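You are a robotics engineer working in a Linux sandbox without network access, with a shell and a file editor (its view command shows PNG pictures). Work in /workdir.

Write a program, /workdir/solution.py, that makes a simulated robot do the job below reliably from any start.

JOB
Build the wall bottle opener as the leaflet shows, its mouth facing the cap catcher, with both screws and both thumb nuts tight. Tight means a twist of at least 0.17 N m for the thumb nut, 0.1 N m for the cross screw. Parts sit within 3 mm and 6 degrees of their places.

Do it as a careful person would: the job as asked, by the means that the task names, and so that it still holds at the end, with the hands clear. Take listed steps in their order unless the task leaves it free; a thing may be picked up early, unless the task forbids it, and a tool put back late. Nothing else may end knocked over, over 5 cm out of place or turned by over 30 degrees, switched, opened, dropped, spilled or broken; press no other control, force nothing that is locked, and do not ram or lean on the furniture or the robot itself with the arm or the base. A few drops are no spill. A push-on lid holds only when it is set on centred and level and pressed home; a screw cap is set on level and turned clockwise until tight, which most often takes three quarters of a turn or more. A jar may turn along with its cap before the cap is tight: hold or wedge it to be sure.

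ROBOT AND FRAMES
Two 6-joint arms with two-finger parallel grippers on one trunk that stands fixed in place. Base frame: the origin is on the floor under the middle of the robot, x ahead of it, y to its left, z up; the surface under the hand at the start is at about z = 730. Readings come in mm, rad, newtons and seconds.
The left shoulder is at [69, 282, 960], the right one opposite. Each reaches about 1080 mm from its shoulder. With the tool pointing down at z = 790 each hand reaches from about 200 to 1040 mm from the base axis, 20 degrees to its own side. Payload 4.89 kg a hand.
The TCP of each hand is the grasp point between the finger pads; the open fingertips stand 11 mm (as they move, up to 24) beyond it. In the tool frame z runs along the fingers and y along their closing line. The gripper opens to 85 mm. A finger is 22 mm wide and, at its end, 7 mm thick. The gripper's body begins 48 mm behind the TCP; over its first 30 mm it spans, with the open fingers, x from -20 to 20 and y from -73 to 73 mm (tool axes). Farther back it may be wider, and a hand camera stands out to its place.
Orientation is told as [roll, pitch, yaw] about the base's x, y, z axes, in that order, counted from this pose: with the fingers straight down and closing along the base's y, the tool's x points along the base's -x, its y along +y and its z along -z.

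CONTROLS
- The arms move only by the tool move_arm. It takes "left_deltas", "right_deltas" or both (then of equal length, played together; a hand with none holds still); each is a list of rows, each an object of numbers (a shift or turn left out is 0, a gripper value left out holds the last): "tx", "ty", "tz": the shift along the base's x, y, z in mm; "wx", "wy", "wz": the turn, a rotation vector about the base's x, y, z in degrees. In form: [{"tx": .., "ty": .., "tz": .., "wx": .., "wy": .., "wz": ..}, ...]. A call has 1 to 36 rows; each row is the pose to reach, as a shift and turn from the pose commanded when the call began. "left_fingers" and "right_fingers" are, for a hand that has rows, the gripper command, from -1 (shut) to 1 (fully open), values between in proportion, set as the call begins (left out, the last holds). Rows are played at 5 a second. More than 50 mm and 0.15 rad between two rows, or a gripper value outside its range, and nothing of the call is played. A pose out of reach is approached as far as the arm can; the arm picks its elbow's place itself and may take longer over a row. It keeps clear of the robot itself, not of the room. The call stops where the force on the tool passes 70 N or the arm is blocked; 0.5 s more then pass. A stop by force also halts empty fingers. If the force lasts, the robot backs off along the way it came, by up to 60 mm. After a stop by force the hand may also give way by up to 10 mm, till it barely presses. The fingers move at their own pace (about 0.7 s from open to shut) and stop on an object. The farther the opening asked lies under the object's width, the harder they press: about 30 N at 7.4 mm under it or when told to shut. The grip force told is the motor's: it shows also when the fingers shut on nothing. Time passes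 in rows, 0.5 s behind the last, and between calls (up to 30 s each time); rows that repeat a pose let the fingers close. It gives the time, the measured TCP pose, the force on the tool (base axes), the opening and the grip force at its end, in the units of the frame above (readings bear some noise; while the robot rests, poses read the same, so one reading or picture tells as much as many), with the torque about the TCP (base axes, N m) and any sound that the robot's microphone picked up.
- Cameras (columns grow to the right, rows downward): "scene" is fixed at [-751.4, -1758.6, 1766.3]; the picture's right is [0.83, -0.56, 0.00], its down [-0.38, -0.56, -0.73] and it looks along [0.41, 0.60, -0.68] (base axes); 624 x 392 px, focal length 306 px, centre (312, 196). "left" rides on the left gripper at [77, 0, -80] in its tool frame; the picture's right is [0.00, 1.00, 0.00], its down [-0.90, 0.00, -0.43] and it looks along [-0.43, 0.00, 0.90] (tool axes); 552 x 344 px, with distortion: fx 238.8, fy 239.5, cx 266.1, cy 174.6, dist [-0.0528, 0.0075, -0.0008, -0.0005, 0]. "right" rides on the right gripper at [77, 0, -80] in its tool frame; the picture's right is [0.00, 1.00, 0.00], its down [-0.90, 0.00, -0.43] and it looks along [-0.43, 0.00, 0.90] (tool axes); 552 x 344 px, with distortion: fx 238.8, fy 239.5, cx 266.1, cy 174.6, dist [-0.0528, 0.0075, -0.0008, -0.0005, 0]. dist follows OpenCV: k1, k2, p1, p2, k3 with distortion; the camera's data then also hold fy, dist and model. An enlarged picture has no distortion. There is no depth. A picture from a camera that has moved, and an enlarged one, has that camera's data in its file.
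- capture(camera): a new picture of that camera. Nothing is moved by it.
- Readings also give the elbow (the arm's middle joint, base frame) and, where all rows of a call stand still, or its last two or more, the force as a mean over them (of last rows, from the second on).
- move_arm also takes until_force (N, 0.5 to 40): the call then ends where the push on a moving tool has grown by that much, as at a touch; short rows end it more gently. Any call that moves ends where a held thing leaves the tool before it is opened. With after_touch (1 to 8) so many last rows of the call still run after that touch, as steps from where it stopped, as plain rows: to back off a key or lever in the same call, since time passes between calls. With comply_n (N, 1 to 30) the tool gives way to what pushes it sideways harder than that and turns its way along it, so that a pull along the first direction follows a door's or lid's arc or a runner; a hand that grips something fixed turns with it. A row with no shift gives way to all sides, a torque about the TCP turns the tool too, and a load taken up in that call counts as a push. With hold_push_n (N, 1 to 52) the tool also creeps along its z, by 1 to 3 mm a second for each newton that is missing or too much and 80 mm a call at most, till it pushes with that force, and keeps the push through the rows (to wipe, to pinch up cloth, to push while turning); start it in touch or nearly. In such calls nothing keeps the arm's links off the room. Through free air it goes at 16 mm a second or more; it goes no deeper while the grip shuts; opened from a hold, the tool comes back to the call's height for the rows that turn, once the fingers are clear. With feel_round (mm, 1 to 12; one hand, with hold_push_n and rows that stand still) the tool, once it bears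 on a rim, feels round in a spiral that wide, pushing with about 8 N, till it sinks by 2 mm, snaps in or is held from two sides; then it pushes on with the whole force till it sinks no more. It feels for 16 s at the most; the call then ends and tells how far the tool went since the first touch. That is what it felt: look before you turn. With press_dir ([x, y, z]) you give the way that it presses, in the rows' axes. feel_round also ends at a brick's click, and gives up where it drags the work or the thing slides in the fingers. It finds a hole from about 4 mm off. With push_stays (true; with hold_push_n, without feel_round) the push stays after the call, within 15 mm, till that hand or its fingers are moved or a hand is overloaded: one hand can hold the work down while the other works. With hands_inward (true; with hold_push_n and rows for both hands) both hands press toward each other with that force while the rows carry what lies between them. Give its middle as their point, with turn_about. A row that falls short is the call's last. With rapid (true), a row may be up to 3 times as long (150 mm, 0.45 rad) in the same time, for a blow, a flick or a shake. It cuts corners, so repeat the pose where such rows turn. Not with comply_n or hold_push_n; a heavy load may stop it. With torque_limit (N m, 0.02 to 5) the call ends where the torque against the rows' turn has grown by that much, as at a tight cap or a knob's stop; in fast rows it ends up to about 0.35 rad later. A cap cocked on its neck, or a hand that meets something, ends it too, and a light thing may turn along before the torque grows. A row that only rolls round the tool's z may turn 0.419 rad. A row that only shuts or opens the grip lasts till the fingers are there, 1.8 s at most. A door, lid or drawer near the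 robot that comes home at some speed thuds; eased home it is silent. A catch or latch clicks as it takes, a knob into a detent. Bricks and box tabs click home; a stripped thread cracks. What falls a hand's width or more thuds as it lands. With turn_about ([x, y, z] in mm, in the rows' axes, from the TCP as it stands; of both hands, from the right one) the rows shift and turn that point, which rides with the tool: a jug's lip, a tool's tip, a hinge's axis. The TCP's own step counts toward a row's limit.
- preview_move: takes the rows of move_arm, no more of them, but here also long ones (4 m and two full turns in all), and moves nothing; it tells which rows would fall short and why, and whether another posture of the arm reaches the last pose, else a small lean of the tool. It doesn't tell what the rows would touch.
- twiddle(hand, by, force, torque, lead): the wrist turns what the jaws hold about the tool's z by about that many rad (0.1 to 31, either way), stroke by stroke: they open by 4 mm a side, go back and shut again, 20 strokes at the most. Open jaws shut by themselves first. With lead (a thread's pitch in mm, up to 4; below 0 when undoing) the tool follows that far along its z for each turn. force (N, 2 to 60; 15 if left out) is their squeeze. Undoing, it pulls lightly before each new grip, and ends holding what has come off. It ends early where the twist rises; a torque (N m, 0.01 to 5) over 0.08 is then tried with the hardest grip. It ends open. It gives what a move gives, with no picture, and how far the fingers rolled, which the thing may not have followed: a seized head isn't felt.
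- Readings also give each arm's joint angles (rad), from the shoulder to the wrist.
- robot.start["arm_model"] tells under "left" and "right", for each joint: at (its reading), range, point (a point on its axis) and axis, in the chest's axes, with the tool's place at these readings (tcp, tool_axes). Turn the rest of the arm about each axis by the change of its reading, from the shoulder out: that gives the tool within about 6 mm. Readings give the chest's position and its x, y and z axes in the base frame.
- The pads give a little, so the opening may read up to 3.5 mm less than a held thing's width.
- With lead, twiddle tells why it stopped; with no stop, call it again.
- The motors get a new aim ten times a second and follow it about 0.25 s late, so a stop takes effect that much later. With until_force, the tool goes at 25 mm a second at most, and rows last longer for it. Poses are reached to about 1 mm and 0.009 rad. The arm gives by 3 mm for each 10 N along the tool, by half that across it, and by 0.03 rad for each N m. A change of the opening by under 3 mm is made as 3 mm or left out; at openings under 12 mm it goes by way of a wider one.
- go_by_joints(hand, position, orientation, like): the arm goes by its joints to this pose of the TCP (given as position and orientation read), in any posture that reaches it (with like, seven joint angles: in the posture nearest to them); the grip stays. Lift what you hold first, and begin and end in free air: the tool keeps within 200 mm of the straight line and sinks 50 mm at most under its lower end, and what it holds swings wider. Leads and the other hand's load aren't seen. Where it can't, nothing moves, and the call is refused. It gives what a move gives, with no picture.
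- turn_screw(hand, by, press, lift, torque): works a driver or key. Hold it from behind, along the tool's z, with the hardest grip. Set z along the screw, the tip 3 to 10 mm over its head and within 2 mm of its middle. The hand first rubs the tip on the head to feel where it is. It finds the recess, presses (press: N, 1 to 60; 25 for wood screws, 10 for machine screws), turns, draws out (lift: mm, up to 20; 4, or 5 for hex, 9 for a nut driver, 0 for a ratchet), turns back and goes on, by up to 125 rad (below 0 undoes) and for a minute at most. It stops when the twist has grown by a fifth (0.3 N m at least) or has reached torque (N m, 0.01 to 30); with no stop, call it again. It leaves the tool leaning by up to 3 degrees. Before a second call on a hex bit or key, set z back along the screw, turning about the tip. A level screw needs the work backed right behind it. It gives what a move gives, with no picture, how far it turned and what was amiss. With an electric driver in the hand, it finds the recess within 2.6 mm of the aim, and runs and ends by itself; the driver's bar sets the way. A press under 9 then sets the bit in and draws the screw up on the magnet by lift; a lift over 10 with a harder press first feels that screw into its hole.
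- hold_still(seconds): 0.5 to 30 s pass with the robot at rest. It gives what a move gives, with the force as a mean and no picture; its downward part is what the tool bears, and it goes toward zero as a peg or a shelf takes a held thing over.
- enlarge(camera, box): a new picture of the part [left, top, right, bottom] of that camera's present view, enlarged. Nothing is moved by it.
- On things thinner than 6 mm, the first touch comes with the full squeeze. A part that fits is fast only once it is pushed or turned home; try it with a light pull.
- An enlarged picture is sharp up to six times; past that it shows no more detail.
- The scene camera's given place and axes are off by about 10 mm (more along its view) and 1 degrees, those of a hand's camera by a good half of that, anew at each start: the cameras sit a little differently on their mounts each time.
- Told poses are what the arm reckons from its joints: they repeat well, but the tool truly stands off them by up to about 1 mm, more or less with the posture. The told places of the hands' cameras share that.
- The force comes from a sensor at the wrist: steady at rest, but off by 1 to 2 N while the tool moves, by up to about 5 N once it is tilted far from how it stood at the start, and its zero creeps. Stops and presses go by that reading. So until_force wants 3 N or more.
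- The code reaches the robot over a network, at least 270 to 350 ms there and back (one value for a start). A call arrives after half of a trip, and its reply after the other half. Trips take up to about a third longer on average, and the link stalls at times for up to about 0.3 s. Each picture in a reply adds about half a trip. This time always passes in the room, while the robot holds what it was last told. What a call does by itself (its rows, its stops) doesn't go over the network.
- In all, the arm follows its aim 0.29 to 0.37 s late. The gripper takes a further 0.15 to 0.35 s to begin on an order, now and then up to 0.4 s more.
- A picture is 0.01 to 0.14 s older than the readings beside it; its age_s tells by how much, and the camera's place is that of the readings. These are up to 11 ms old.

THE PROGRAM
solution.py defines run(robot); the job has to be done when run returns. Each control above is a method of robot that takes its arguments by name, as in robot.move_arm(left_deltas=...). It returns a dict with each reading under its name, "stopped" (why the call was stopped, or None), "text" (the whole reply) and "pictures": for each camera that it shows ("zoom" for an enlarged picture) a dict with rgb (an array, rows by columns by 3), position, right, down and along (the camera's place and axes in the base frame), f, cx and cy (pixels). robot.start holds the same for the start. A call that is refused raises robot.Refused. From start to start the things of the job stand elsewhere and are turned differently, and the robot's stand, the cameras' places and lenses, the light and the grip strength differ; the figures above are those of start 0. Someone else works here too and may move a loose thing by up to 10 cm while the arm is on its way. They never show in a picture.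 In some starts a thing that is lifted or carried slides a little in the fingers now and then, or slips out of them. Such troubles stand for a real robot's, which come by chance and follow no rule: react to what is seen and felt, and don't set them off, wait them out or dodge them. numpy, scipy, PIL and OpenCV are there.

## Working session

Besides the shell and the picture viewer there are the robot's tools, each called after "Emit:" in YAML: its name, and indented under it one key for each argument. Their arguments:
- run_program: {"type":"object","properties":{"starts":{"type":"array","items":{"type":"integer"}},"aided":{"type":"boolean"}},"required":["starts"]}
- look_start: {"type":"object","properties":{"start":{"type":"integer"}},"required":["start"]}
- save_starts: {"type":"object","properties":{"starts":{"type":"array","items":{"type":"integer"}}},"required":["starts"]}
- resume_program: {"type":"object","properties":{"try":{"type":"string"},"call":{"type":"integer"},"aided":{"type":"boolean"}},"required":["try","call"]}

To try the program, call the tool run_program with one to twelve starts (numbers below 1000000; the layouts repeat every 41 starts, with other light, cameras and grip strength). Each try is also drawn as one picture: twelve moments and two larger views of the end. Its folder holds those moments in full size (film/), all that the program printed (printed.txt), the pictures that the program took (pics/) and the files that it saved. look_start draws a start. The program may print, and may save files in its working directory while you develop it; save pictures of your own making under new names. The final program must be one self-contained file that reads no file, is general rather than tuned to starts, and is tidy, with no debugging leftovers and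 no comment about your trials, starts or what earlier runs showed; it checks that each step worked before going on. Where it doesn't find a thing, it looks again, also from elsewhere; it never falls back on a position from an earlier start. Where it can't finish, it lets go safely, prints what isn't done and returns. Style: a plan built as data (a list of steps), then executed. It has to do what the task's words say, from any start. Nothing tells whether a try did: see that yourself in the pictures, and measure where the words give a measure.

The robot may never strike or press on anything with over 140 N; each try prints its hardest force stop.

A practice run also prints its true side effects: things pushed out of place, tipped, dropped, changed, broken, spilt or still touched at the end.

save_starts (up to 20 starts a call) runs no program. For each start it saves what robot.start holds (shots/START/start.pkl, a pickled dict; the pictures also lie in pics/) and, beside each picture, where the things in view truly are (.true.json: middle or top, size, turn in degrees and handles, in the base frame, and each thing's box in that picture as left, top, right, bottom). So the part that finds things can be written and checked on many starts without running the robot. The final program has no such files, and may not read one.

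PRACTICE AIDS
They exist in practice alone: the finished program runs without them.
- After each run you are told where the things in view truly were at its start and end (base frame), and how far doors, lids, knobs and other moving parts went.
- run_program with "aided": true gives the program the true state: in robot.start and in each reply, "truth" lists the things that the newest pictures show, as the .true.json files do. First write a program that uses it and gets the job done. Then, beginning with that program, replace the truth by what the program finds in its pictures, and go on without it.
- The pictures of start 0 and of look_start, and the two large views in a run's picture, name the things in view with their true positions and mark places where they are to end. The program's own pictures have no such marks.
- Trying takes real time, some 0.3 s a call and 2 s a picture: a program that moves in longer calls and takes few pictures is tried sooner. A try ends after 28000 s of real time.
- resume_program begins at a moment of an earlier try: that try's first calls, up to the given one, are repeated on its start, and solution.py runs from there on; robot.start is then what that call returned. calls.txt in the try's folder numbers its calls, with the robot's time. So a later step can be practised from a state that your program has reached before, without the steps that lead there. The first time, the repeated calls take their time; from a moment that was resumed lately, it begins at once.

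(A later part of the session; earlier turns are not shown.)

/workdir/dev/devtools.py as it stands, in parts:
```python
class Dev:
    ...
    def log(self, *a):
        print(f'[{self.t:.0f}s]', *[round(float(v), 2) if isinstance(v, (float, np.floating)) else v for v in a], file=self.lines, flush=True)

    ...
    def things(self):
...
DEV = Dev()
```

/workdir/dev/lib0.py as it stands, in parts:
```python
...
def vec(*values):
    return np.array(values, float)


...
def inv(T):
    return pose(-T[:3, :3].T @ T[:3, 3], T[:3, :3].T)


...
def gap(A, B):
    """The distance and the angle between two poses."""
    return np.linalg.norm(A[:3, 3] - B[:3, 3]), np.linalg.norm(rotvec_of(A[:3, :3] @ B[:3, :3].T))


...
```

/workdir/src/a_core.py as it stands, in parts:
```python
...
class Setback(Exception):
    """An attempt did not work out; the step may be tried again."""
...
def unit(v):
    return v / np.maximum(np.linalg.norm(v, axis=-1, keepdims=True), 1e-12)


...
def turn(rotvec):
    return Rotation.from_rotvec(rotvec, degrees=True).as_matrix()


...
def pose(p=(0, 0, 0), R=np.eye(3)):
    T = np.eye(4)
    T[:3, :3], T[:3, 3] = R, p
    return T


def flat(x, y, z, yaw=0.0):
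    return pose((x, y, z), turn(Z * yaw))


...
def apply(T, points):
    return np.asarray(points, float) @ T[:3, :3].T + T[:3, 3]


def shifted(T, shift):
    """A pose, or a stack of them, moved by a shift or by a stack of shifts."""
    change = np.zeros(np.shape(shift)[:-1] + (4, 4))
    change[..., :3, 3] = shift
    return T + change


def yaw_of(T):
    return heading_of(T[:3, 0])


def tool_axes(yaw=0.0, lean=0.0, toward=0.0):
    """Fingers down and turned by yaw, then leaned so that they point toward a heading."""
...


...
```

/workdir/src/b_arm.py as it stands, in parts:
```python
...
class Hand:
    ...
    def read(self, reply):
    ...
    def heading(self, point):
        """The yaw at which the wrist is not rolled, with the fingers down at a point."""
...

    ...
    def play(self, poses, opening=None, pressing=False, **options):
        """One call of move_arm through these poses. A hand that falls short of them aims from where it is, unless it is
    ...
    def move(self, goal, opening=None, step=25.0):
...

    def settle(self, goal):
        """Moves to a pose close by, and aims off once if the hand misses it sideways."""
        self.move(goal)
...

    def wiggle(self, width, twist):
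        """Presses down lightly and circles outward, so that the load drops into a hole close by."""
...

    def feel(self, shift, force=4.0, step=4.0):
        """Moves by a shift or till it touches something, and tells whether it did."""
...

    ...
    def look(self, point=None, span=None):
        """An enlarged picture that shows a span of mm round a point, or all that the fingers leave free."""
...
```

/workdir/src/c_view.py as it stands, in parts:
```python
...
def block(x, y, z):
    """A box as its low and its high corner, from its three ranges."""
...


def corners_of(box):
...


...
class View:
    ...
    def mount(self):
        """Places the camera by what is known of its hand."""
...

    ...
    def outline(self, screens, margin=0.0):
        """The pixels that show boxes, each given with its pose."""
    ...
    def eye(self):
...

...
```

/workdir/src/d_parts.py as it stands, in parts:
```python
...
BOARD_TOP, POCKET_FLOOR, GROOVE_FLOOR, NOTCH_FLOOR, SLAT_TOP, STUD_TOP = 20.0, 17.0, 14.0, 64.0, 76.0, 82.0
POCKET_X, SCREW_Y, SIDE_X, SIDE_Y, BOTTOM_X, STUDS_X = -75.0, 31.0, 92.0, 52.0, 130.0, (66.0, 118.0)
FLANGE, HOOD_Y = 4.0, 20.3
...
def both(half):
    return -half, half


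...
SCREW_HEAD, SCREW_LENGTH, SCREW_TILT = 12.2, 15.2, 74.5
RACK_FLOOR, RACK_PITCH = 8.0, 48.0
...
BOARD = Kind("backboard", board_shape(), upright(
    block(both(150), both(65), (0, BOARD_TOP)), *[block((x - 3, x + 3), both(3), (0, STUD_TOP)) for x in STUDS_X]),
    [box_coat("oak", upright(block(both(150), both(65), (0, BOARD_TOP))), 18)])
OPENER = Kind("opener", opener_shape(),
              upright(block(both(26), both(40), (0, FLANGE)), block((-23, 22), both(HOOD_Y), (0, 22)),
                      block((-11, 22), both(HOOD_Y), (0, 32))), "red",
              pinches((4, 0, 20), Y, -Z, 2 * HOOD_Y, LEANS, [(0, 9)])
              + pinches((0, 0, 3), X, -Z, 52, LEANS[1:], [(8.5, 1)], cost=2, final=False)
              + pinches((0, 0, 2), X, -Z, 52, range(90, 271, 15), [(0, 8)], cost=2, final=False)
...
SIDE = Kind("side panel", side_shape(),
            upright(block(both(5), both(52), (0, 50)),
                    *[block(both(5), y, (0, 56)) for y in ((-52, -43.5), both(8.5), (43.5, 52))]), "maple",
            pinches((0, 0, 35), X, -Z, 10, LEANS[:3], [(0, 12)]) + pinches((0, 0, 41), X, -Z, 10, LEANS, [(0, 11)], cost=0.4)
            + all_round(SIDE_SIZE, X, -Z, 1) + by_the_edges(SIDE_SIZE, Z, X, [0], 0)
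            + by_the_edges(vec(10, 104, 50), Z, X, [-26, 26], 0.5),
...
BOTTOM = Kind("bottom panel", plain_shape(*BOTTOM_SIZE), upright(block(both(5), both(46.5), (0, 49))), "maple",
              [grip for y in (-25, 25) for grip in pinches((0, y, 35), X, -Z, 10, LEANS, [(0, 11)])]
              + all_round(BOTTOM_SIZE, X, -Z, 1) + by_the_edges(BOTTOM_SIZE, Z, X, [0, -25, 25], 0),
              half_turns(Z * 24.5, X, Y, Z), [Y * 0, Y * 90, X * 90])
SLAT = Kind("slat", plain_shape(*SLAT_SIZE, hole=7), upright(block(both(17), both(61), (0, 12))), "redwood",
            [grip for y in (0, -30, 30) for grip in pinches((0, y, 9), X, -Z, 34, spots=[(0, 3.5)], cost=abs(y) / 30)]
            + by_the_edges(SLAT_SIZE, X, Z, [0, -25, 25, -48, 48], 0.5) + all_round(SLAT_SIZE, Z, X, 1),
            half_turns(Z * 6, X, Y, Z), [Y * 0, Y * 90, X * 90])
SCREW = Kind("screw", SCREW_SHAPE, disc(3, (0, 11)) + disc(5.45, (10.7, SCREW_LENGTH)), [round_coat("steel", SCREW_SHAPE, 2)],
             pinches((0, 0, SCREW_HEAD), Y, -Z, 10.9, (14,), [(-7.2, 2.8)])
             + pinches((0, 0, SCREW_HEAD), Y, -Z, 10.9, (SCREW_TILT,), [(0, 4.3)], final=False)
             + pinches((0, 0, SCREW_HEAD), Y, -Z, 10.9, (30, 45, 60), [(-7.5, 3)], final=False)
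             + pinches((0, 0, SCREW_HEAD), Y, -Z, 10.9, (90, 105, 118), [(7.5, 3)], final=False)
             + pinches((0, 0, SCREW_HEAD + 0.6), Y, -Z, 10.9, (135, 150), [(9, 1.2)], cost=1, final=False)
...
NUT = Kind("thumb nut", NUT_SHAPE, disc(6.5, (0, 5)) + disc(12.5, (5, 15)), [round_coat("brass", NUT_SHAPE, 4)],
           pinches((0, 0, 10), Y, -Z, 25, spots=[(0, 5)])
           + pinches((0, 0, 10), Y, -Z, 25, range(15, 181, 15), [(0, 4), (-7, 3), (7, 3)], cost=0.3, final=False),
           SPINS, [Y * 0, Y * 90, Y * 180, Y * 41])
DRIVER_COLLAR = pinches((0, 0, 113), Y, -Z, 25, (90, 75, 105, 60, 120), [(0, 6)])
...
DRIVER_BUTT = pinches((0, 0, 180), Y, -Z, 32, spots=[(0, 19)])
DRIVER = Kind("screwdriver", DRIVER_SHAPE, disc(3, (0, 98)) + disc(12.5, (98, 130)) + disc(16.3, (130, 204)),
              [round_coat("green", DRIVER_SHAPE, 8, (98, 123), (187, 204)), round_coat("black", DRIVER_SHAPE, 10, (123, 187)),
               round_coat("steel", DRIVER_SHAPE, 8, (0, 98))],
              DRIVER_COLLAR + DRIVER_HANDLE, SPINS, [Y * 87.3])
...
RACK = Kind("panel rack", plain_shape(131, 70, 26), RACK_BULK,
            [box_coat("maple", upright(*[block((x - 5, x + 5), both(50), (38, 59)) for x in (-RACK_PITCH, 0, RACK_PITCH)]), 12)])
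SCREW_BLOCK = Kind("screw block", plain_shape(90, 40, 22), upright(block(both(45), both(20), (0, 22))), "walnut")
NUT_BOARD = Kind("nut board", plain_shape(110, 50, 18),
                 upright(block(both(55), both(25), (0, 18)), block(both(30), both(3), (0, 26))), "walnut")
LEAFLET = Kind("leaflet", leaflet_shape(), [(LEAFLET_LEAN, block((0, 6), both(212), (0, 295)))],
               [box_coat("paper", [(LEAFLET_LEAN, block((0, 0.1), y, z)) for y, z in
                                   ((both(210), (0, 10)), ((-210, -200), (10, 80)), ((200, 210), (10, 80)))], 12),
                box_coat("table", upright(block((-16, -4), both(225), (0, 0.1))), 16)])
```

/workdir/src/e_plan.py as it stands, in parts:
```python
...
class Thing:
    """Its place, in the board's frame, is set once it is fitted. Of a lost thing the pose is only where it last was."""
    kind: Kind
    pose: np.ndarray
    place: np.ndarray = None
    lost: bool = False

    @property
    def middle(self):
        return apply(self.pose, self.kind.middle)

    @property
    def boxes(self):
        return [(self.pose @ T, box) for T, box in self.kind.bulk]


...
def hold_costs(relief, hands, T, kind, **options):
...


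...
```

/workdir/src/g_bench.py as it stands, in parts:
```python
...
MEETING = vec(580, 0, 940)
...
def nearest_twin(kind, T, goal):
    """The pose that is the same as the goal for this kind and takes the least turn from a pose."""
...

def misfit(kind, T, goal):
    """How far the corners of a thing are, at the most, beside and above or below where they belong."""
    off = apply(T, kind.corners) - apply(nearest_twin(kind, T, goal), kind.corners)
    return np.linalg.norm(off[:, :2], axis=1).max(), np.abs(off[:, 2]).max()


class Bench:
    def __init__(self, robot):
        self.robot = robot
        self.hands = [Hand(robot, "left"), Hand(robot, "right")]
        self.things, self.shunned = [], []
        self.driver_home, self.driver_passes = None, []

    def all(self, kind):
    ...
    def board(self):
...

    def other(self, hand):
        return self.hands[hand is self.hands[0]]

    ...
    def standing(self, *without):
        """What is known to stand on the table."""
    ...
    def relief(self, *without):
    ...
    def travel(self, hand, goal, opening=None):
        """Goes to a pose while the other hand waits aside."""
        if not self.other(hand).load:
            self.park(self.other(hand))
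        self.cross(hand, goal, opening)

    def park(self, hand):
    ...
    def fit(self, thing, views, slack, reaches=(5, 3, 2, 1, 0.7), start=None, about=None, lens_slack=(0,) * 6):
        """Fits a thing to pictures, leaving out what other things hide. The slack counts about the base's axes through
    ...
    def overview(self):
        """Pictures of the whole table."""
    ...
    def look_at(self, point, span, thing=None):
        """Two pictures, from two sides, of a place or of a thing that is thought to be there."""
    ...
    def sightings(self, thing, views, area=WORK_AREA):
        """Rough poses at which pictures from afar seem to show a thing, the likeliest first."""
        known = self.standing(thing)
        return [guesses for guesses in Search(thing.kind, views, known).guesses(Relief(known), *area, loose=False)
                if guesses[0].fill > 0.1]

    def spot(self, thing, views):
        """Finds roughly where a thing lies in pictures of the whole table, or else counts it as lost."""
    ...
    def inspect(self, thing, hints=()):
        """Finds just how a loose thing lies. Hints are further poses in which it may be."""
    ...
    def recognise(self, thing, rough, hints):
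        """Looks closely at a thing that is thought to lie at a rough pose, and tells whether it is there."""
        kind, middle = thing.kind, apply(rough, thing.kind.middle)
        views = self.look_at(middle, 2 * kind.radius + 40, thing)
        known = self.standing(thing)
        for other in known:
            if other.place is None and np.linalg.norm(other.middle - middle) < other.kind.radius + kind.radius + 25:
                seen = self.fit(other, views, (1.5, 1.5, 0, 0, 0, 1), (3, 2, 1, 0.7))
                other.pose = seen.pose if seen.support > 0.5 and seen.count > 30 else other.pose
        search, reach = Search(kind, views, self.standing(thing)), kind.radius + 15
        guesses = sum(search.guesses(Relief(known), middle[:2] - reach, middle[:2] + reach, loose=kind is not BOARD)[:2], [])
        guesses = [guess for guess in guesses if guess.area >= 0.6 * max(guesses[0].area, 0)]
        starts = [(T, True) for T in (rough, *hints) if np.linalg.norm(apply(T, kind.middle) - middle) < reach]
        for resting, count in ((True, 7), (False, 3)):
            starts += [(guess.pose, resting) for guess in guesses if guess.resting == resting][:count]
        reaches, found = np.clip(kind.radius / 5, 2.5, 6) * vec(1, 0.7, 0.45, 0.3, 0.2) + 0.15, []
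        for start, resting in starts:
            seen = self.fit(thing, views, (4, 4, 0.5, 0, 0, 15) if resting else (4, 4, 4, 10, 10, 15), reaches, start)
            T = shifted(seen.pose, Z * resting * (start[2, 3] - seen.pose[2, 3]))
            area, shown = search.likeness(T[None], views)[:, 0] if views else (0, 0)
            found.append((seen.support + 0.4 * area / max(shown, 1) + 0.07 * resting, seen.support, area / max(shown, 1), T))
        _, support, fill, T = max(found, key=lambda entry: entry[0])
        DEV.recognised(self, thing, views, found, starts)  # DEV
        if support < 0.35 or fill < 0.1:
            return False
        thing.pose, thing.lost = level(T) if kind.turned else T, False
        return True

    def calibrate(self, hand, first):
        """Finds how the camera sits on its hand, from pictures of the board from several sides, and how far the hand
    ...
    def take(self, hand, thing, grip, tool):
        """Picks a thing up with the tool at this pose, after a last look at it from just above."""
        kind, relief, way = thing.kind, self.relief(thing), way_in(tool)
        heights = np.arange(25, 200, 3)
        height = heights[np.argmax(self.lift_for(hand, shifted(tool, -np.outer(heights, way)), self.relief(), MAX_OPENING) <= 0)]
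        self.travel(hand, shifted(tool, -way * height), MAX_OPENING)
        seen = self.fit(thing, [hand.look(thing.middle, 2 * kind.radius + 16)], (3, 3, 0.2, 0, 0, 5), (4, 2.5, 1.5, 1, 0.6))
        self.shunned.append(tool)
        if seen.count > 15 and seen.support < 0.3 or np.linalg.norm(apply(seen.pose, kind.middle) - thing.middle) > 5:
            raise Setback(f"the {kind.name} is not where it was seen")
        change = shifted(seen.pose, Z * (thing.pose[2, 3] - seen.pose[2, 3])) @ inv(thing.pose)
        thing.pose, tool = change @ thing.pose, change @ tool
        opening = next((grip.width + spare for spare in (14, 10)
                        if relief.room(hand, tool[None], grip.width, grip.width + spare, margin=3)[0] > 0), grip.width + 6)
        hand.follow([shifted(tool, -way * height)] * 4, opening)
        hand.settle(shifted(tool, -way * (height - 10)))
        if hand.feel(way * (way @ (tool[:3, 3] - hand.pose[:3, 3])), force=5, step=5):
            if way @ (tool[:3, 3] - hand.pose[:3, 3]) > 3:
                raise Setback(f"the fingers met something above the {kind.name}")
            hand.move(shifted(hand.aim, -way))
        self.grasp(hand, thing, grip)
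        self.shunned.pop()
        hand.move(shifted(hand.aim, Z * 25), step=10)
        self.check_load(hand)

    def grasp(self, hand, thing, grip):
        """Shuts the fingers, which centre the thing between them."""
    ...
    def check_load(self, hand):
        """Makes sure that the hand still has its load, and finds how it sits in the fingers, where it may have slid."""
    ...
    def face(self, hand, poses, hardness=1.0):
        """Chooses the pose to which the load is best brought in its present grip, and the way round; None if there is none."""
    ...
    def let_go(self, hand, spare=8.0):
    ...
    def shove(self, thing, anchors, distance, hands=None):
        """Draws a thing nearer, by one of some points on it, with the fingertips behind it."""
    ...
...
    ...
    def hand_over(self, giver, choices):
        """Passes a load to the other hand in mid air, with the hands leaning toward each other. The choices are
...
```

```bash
        (cost, start, shift), hand = min(((rake(relief, hand, thing, anchor, distance), hand) for anchor in anchors
                                          for hand in hands or self.hands), key=lambda option: option[0][0])
        if np.isinf(cost):
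            raise Setback(f"there is no way to take the {thing.kind.name}")
        DEV.log("shove", thing.kind.name, hand.side, cost, start[:3, 3], shift)  # DEV
        self.travel(hand, shifted(start, Z * 40), 0)
        if hand.feel(-Z * 40, force=4, step=5):
            hand.move(shifted(hand.aim, Z * 1.5))
        hand.feel(shift, force=14, step=5)
        hand.move(shifted(hand.aim, -4 * unit(shift)))
        hand.move(shifted(hand.aim, Z * 40), step=12)

    def fetch(self, thing, finish, goal=None):
        """Takes a thing up in a grip that suits its job, laying it down on the way if need be, and tells with which hand.
        Finish gives the job's costs for a relief. If the thing turns out to be at its goal, it is left there."""
        kind = thing.kind
        for _ in range(7):
            self.inspect(thing, [] if goal is None else [goal])
            if goal is not None and max(misfit(kind, thing.pose, goal)) < 1.6:
                return None
            relief = self.relief(thing)
            for rider in self.standing(thing):
                if rider.kind.grips and rider.place is None and rider.middle[2] > Relief([thing]).at(rider.middle) > TABLE + 1:
                    self.move_aside(rider)
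                    break
            else:
                leg = next_leg(relief, self.hands, thing, finish(relief), self.stops(kind), self.shunned)
                DEV.leg(thing, leg)  # DEV
                if leg is None:
                    axis = np.eye(3)[np.ptp(kind.corners, axis=0).argmax()]
                    self.shove(thing, apply(thing.pose, kind.middle + np.outer((0, -0.7, 0.7), axis) * kind.radius), 45)
                    thing.lost = True
                    continue
                self.take(leg.hand, thing, leg.grip, leg.tool)
                if leg.stop is None:
                    return leg.hand
                self.lay(leg.hand, leg.stop)
        raise Setback(f"the {kind.name} would not come into a good grip")

    def move_aside(self, thing):
        spot = thing.kind.lying(turn(thing.kind.rests[0]), *self.free_spots(thing.kind)[0])
        self.lay(self.fetch(thing, lambda relief: hold_costs(relief, self.hands, spot, thing.kind)[0]), spot)

    def hand_over(self, giver, choices):
        """Passes a load to the other hand in mid air, with the hands leaning toward each other. The choices are
        pairs of a grip and the taker's tool pose in the load's frame."""
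        taker, load = self.other(giver), giver.load
        thing, options = load.thing, []
        for grip, on_thing in choices:
            facing = load.held @ on_thing
            down, across = unit(Z + facing[:3, 2]), unit(facing[:3, 2] - Z)
            R = np.column_stack([giver.sign * Y, -Z, -giver.sign * X]) @ np.array([across, down, np.cross(across, down)])
            giving = pose(MEETING, R)
            taking = giving @ facing
            if giver.reaches(giving) and taker.reaches(taking) and abs(facing[2, 2]) < 0.35:
                options.append((max(abs(giver.roll(giving)), abs(taker.roll(taking))), giving, grip, on_thing))
        if not options:
            raise Setback(f"the hands cannot pass the {thing.kind.name}")
        _, giving, grip, on_thing = min(options, key=lambda option: option[0])
        self.travel(giver, giving)
        self.check_load(giver)
        back = pose(-Z * 85)
        self.cross(taker, thing.pose @ on_thing @ back, MAX_OPENING)
        try:
            taker.move(thing.pose @ on_thing @ pose(-Z * 20), step=15)
            view = taker.look(thing.middle, 1.5 * thing.kind.radius)
            seen = self.fit(thing, [view], (1.5, 1.5, 1, 0.7, 0.7, 0), (4, 3, 2, 1, 0.7), about=thing.pose @ pose(thing.kind.middle))
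            taking = (seen.pose if seen.support > 0.3 else thing.pose) @ on_thing
            taker.move(taking, grip.width + 20, step=6)
            thing.pose = taking @ inv(on_thing)
            self.grasp(taker, thing, grip)
            giver.load = None
        finally:
            idle = taker if giver.load else giver
            idle.fingers(MAX_OPENING)
            idle.move(idle.aim @ back, step=20)
            self.park(idle)
        return taker
E
python3 - <<'E'
s=open('/workdir/src/f_find.py').read()
s=s.replace('''    fill: float
    views: list
''','''    fill: float
    resting: bool
    views: list
''').replace('''"""A pose, the net area in the right colour that it covers, what share of its outline that is, and where it shows."""''','''"""A pose, the net area in the right colour that it covers, what share of its outline that is, whether it is one of the
    kind's rests, and the pictures that show it."""''')
s=s.replace("yaws = [0] if kind.turned and abs(turn(rest)[2, 2]) > 0.99 else","yaws = [0] if kind.spins(rest) else")
s=s.replace("def guesses(self, relief, low, high, rests, loose):","def guesses(self, relief, low, high, loose):")
old=s[s.index("                poses = self.climb(np.array([T for rest"):s.index("        return sorted(found, key=lambda guesses")]
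new='''                poses = np.array([T for rest in self.kind.rests for T in self.seeds(patch, rest, views)])
                poses = self.climb(poses[np.argsort(-self.likeness(poses, views)[0])[:8]], views, spread)
                resting = len(poses)
                if loose:
                    poses = np.r_[poses, self.climb(poses, views, spread + vec(0, 0, radius / 8, 12, 12, 0))]
                guesses = [Guess(T, area, area / max(seen, 1), i < resting, views)
                           for i, (T, area, seen) in enumerate(zip(poses, *self.likeness(poses, views)))]
                found.append(sorted(guesses, key=lambda guess: -guess.area))
'''
s=s.replace(old,new)
s=s.replace("        total = sum(sample(self.maps[view][0], view.project(floor + Z * height)) for view in self.views)","        total = sum((sample(self.maps[view][0], view.project(floor + Z * height)) for view in self.views), 0 * floor[..., :2])")
s=s.replace(" or thing.kind is LEAFLET or thing.kind.shape is None or"," or thing.kind is LEAFLET or")
s=s.replace("blind = view.outline([box for thing in alike for box in thing.boxes], 2)","blind = view.outline([box for thing in alike for box in thing.boxes], 5 if kind is SCREW else 2)")
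open('/workdir/src/f_find.py','w').write(s)
s=open('/workdir/src/d_parts.py').read()
s=s.replace('''    def lowest(self, R):''','''    def spins(self, tilt):
        """Whether it looks the same from every side when it lies at this tilt."""
        return self.turned and abs(turn(tilt)[2, 2]) > 0.99

    def lowest(self, R):''')
open('/workdir/src/d_parts.py','w').write(s)
E
```

```text
(no output)
```

```bash
cd /workdir; python3 - <<'E'
s=open('src/e_plan.py').read()
s=s.replace('''    """Its place, in the board's frame, is set once it is fitted. Of a lost thing the pose is only where it last was."""
    kind: Kind
    pose: np.ndarray
    place: np.ndarray = None
    lost: bool = False
''','''    """Its place, in the board's frame, is set once it is fitted, and its home is where the robot first took it from. Of a
    lost thing the pose is only where it last was."""
    kind: Kind
    pose: np.ndarray
    place: np.ndarray = None
    home: np.ndarray = None
    lost: bool = False
    tight: bool = False
''')
open('src/e_plan.py','w').write(s)
s=open('src/g_bench.py').read()
s=s.replace('''def misfit(kind, T, goal):
    """How far the corners of a thing are, at the most, beside and above or below where they belong."""
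    off = apply(T, kind.corners) - apply(nearest_twin(kind, T, goal), kind.corners)
    return np.linalg.norm(off[:, :2], axis=1).max(), np.abs(off[:, 2]).max()
''','''def sits_at(kind, T, goal):
    """Whether no corner of a thing is far beside, above or below where it belongs."""
    off = apply(T, kind.corners) - apply(nearest_twin(kind, T, goal), kind.corners)
    return np.linalg.norm(off[:, :2], axis=1).max() < (4.5 if kind.turned else 2.8) and np.abs(off[:, 2]).max() < 2.2
''')
s=s.replace('''        self.things, self.shunned = [], []
        self.driver_home, self.driver_passes = None, []
''','''        self.things, self.shunned, self.passes = [], [], []
        self.surveyed = self.checked = False
''')
s=s.replace('''    def other(self, hand):''','''    def fitted(self, kind, place):
        return next((t for t in self.all(kind) if t.place is not None and np.allclose(t.place[:2, 3], place[:2, 3])), None)

    def holder(self, kind):
        return next((hand for hand in self.hands if hand.load and hand.load.thing.kind is kind), None)

    def other(self, hand):''')
s=s.replace('''        if not self.other(hand).load:
            self.park(self.other(hand))
''','''        self.park(self.other(hand))
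''')
s=s.replace('''        known = self.standing(thing)
        for other in known:''','''        if not views:
            return False
        known = self.standing(thing)
        for other in known:''').replace("[:, 0] if views else (0, 0)","[:, 0]")
s=s.replace('''        self.grasp(hand, thing, grip)
        self.shunned.pop()
''','''        self.grasp(hand, thing, grip)
        self.shunned.pop()
        thing.home = thing.pose if thing.home is None else thing.home
''')
s=s.replace('''        self.travel(hand, shifted(start, Z * 40), 0)
''','''        thing.home = thing.pose if thing.home is None else thing.home
        self.travel(hand, shifted(start, Z * 40), 0)
''')
s=s.replace('''    def fetch(self, thing, finish, goal=None):''','''    def fetch(self, thing, finish, goals=()):''')
s=s.replace("turns out to be at its goal, it is left there","turns out to be at one of the goals, it is left there")
s=s.replace('''            self.inspect(thing, [] if goal is None else [goal])
            if goal is not None and max(misfit(kind, thing.pose, goal)) < 1.6:
''','''            self.inspect(thing, goals)
            if any(sits_at(kind, thing.pose, goal) for goal in goals):
''')
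s=s.replace('''                    thing.lost = True
                    continue
''','''                    continue
''').replace('''        hand.move(shifted(hand.aim, -4 * unit(shift)))
''','''        thing.pose = shifted(thing.pose, (hand.pose[:3, 3] - start[:3, 3] - 5 * unit(shift)) * vec(1, 1, 0))
        hand.move(shifted(hand.aim, -4 * unit(shift)))
''')
open('src/g_bench.py','w').write(s)
E
cat > src/h_jobs.py <<'E'


# ---------------------------------------------------------------------------------------------------------------------
# The jobs
# ---------------------------------------------------------------------------------------------------------------------

SCREW_TORQUE, NUT_TORQUE = 0.18, 0.25
SCREW_TRAVEL, NUT_TRAVEL = 6.2, STUD_TOP - SLAT_TOP


@dataclass
class Recess:
    """An opening that a part's foot has to enter: the height of its rim over the part's place, the foot's half sizes, the
    tilts that put one corner ahead along x and y, the height at which the part counts as in, and the corners that may lead."""
    rim: float
    half: tuple
    tilts: tuple
    inside: float = 0.0
    corners: tuple = ((1, 1), (1, -1), (-1, 1), (-1, -1))


@dataclass(eq=False)
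class Step:
    """What to do and how to tell that it is done. For a part: its place in the board's frame, the recesses that it
    enters, and how far above its place it may stand till it is screwed down."""
    text: str
    do: object
    done: object
    kind: Kind = None
    place: np.ndarray = None
    recesses: tuple = ()
    travel: float = 0.0

    def goals(self, bench):
        return [shifted(bench.board.pose @ self.place, Z * h) for h in np.linspace(self.travel, 0, 4 if self.travel else 1)]


def survey(bench, _):
    """Finds the board, sets both cameras right by it, and then finds everything else."""
    def add(kind, needed=True):
        thing = Thing(kind, pose(MEETING), lost=True)
        bench.spot(thing, views)
        if needed or not thing.lost:
            bench.things.append(thing)
        return thing

    bench.things = []
    views = bench.overview()
    if add(BOARD).lost:
        raise Setback("the backboard is not to be seen")
    add(LEAFLET, needed=False)
    for hand in bench.hands[::-1]:
        bench.calibrate(hand, first=hand is bench.hands[-1])
    for view in views:
        view.mount()
    bench.things = [bench.board]
    add(LEAFLET, needed=False)
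    rack = add(RACK, needed=False)
    for kind in (SIDE, SIDE, BOTTOM) if rack.lost else ():
        add(kind)
    if not rack.lost:
        bench.things += panels_in(bench, rack, views)
    for kind in (NUT_BOARD, SCREW_BLOCK):
        add(kind, needed=False)
    for kind in (OPENER, SLAT, SLAT, DRIVER, NUT, NUT, SCREW, SCREW):
        add(kind)
    bench.surveyed = True
    DEV.surveyed(bench)  # DEV


def panels_in(bench, rack, views):
    """The three panels in their rack; the bottom is the one that best fits the smaller outline."""
    slots = [rack.pose @ pose((x, 0, RACK_FLOOR)) for x in (-RACK_PITCH, 0, RACK_PITCH)]
    fits = [[bench.fit(Thing(kind, T), views, (2, 2, 0, 0, 0, 2)) for kind in (SIDE, BOTTOM)] for T in slots]
    odd = np.argmax([bottom.support - side.support for side, bottom in fits])
    return [Thing(BOTTOM, bottom.pose) if i == odd else Thing(SIDE, side.pose) for i, (side, bottom) in enumerate(fits)]


def driving_pose(hand, tip):
    """The tool's pose with the driver upright and its tip at a point."""
    return pose(tip + Z * DRIVER_BUTT[0].tool[2, 3], tool_axes(hand.heading(tip)))


def driving_spare(bench, hand):
    """How much reach a hand has to spare with the driver over the screws."""
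    poses = np.array([driving_pose(hand, apply(bench.board.pose, (POCKET_X, y, 50))) for y in both(SCREW_Y)])
    return next((spare for spare in range(40, -100, -2) if hand.reaches(poses, spare).all()), -100)


def board_is_near(bench, _):
    screws_tight = all(screw.tight for screw in bench.all(SCREW))
    return screws_tight or max(driving_spare(bench, hand) for hand in bench.hands) >= (12 if bench.board.home is None else 2)


def draw_board_near(bench, _):
    return_driver(bench, None)
    hand = max(bench.hands, key=lambda hand: driving_spare(bench, hand))
    bench.inspect(bench.board)
    bench.shove(bench.board, apply(bench.board.pose, [(POCKET_X + x, 0, 0) for x in (0, -30, 30)]),
                np.clip(20 - driving_spare(bench, hand), 5, 35), [hand])
    bench.inspect(bench.board)


def see_board(bench, views):
    seen = bench.fit(bench.board, views, (5, 5, 0.3, 0, 0, 3))
    if seen.support > 0.45:
        bench.board.pose = seen.pose
    return seen.support > 0.45


def sight(bench, hand, place, T):
    """Brings the load to a pose over its place, and there finds the board and the load afresh."""
    for _ in range(4):
        tool = bench.board.pose @ place @ T @ inv(hand.load.held)
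        there = gap(tool, hand.aim)[0] < 75
        if there:
            hand.move(tool, step=12 if gap(tool, hand.aim)[0] > 30 else 6)
        else:
            bench.travel(hand, shifted(tool, Z * np.clip(STUD_TOP + 12 - (place @ T)[2, 3], 15, 62)))
        if not see_board(bench, [hand.look(apply(bench.board.pose, place[:3, 3]), 200)]):
            bench.inspect(bench.board)
        elif there:
            return bench.check_load(hand)
        else:
            bench.check_load(hand)
    raise Setback("the board is not where it was seen")


def aim_at(bench, hand, place, rim):
    sight(bench, hand, place, pose(Z * (rim + 10)))
    hand.settle(bench.board.pose @ place @ pose(Z * (rim + 4)) @ inv(hand.load.held))


def over(bench, hand, place):
    """The load's pose, counted from its place."""
    return inv(bench.board.pose @ place) @ hand.pose @ hand.load.held


def back_off(bench, hand, place, height):
    hand.move(shifted(hand.pose, Z * max(height - over(bench, hand, place)[2, 3], 3)), step=6)


def corner_first(bench, hand, place, recess, choice):
    """Lowers one corner of the load into a recess, pushes it sideways into the recess's corner and levels the load."""
    margin, dipped = 1.8, recess.rim - 1.8

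    def tilted(signs, share, outward, height):
        corner = vec(*(signs * recess.half), 0)
        R = turn(share * vec(-signs[1] * recess.tilts[1], signs[0] * recess.tilts[0], 0))
        return pose(corner + vec(*(outward * signs * np.sign(recess.tilts)), height), R) @ pose(-corner)

    def tools(*poses):
        return np.array([bench.board.pose @ place @ T @ inv(hand.load.held) for T in poses])

    def ease_of(signs):
        ends = tools(tilted(signs, 1, 0, recess.rim + 30), tilted(signs, 1, 0, dipped))
        room = bench.relief().room(hand, ends, hand.opening, hand.opening).min()
        return 100 * (hand.reaches(ends).all() and room > 1) + 10 * hand.reaches(ends, 20).all() - ends[0, 2, 2] + min(room, 10) / 10

    corners = sorted(vec(*recess.corners), key=ease_of, reverse=True)
    corners = corners[:1] + [signs for signs in corners[1:] if ease_of(signs) > 100]
    signs = corners[choice % len(corners)]
    sight(bench, hand, place, tilted(signs, 1, -margin, recess.rim + 9))
    path = [tilted(signs, 1, -margin, dipped + h) for h in (7, 4, 2, 0.5, 0, 0)]
    path += [tilted(signs, 1, margin * s, dipped) for s in (-0.5, 0, 0.5, 1, 1)]
    path += [tilted(signs, 1 - s, margin, dipped - s * min(recess.rim / 3, 3)) for s in np.linspace(0.125, 1, 8)]
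    path += [tilted(signs, 0, margin * s, recess.inside + h) for s, h in ((0.8, 0), (0.4, -1.5), (0, -1.5), (0, -1.5))]
    hand.play(list(tools(*path)), pressing=True, until_force=25)


def press_in(bench, hand, place, recess):
    """Gets the load into a close recess, by turns corner first and straight down, till it is seen to be in all round."""
    foot = corners_of(block(*map(both, recess.half), (0, 0)))

    def is_in():
        if over(bench, hand, place)[2, 3] < recess.inside + 3:
            bench.check_load(hand)
        highest = apply(over(bench, hand, place), foot)[:, 2].max() - recess.inside
        DEV.log("press_in", hand.load.thing.kind.name, recess.rim, attempt, "highest", highest, "at", over(bench, hand, place)[:3, 3], "force", hand.force)  # DEV
        return highest < max(2.0, (recess.rim - recess.inside) / 2)

    for attempt in range(10):
        if attempt % 2 == 0:
            corner_first(bench, hand, place, recess, attempt // 2)
        else:
            aim_at(bench, hand, place, recess.rim)
            hand.feel(-Z * (recess.rim - recess.inside + 6.5), 4, step=1.5)
        if is_in():
            return
        hand.wiggle(1.5 + 0.5 * (attempt // 2 % 3), 0.8)
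        hand.feel(-Z * (over(bench, hand, place)[2, 3] - recess.inside + 2.5), 4, step=1.5)
        if is_in():
            return
        back_off(bench, hand, place, recess.rim + 9)
    raise Setback(f"the {hand.load.thing.kind.name} would not go in")


def lower(bench, hand, place, rim, twist=0.0):
    """Lowers the load from over the rim of a hole or the top of a stud, and wiggles it till it is down."""
    for _ in range(3):
        aim_at(bench, hand, place, rim)
        for width in (1.2, 1.8, 2.4, None):
            hand.feel(-Z * (over(bench, hand, place)[2, 3] + 3.5), 4, step=2.5)
            DEV.log("lower", hand.load.thing.kind.name, "at", over(bench, hand, place)[:3, 3], "force", hand.force)  # DEV
            if over(bench, hand, place)[2, 3] < 1.8:
                return
            if width:
                hand.wiggle(width, twist)
        back_off(bench, hand, place, rim + 10)
    raise Setback(f"the {hand.load.thing.kind.name} would not go in")


def pick(bench, step):
    """Takes up a part for a step and tells with which hand; None if the part is found to be in its place."""
    if bench.holder(DRIVER):
        return_driver(bench, None)
    kind, goals = step.kind, step.goals(bench)
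    thing = min((t for t in bench.all(kind) if t.place is None), key=lambda t: (not t.lost, t.home is None, t.middle[0]))
    final = [0 if grip.final else np.inf for grip in kind.grips]
    hand = bench.fetch(thing, lambda relief: hold_costs(relief, bench.hands, goals[0], kind, hardness=2)[0] + final, goals)
    if hand is None:
        thing.place = shifted(step.place, Z * step.travel)
    elif bench.face(hand, goals[:1], hardness=2) is None:
        raise Setback(f"the {kind.name} sits badly in the fingers")
    return hand


def confirm(bench, step, thing):
    """Looks whether a part is in its place, and tells how far above it; if it is not, the part counts as loose again."""
    last = thing.pose
    views = bench.look_at(thing.middle, 2 * thing.kind.radius + 70)
    see_board(bench, views)
    goals, reaches = step.goals(bench), (2, 1.5, 1, 0.6) if thing.kind.turned else (4, 3, 2, 1, 0.7)
    seen = max((bench.fit(thing, views, (2, 2, 2, 4, 4, 4), reaches, T) for T in goals + [last]), key=lambda f: f.support)
    DEV.confirmed(bench, thing, seen, goals)  # DEV
    if seen.support < 0.3 or not any(sits_at(thing.kind, seen.pose, goal) for goal in goals):
        thing.pose, thing.place = seen.pose, None
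        raise Setback(f"the {thing.kind.name} is not in its place")
    return (apply(seen.pose, thing.kind.middle) - apply(goals[-1], thing.kind.middle))[2]


def leave(bench, step, hand):
    thing = hand.load.thing
    bench.let_go(hand, 7)
    thing.place = shifted(step.place, Z * step.travel)
    confirm(bench, step, thing)


def is_fitted(bench, step):
    return bench.fitted(step.kind, step.place) is not None


def is_tight(bench, step):
    return is_fitted(bench, step) and bench.fitted(step.kind, step.place).tight


def seat_part(bench, step):
    hand = pick(bench, step)
    if hand:
        for recess in step.recesses:
            press_in(bench, hand, step.place, recess)
        leave(bench, step, hand)


def lay_slat(bench, step):
    hand = pick(bench, step)
    if hand:
        lower(bench, hand, step.place, STUD_TOP - NOTCH_FLOOR, twist=1.0)
        leave(bench, step, hand)


def set_screw(bench, step):
    hand = pick(bench, step)
    if hand:
        lower(bench, hand, shifted(step.place, Z * step.travel), FLANGE + 0.5)
        leave(bench, step, hand)


def take_driver(bench):
    """Gets the driver into the fingers, from behind, of the hand that best reaches the screws. The other hand gives it
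    that way, holding it by its collar."""
    hand = bench.holder(DRIVER)
    if hand is None:
        spares = np.array([driving_spare(bench, hand) for hand in bench.hands])
        ease = np.where(spares >= 0, 2 - np.minimum(spares, 24) / 6, np.inf)
        finish = np.column_stack([ease[::-1] if grip in DRIVER_COLLAR else ease + 2 for grip in DRIVER.grips])
        bench.passes = []
        hand = bench.fetch(bench.all(DRIVER)[0], lambda _: finish)
    while hand.load.grip not in DRIVER_BUTT:
        grips, before = DRIVER_BUTT if hand.load.grip in DRIVER_COLLAR else DRIVER_COLLAR[:2], hand.load
        hand = bench.hand_over(hand, [(grip, twin @ grip.tool) for grip in grips for twin in DRIVER.twins])
        bench.passes.append((before.grip, inv(before.held)))
    return hand


def pass_driver_back(bench):
    grip, on_driver = bench.passes[-1]
    ideal = min((twin @ grip.tool for twin in DRIVER.twins), key=lambda T: gap(T, on_driver)[1])
    bench.hand_over(bench.holder(DRIVER), [(grip, ideal)])
    bench.passes.pop()


def drive_screw(bench, step):
    screw, hand, turned, idle = bench.fitted(SCREW, step.place), take_driver(bench), 0.0, 0
    for _ in range(12):
        height = SCREW_LENGTH + step.travel + 4 - 2 * min(turned / (2 * np.pi * step.travel), 1)
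        R = tool_axes(hand.heading(screw.middle))
        hand.load.held = hand.load.held @ inv(nearest_twin(DRIVER, pose(R=R) @ hand.load.held, np.eye(4))) @ flat(0, 0, 0, yaw_of(bench.board.pose))
        break
E
echo
```

```text
(no output)
```

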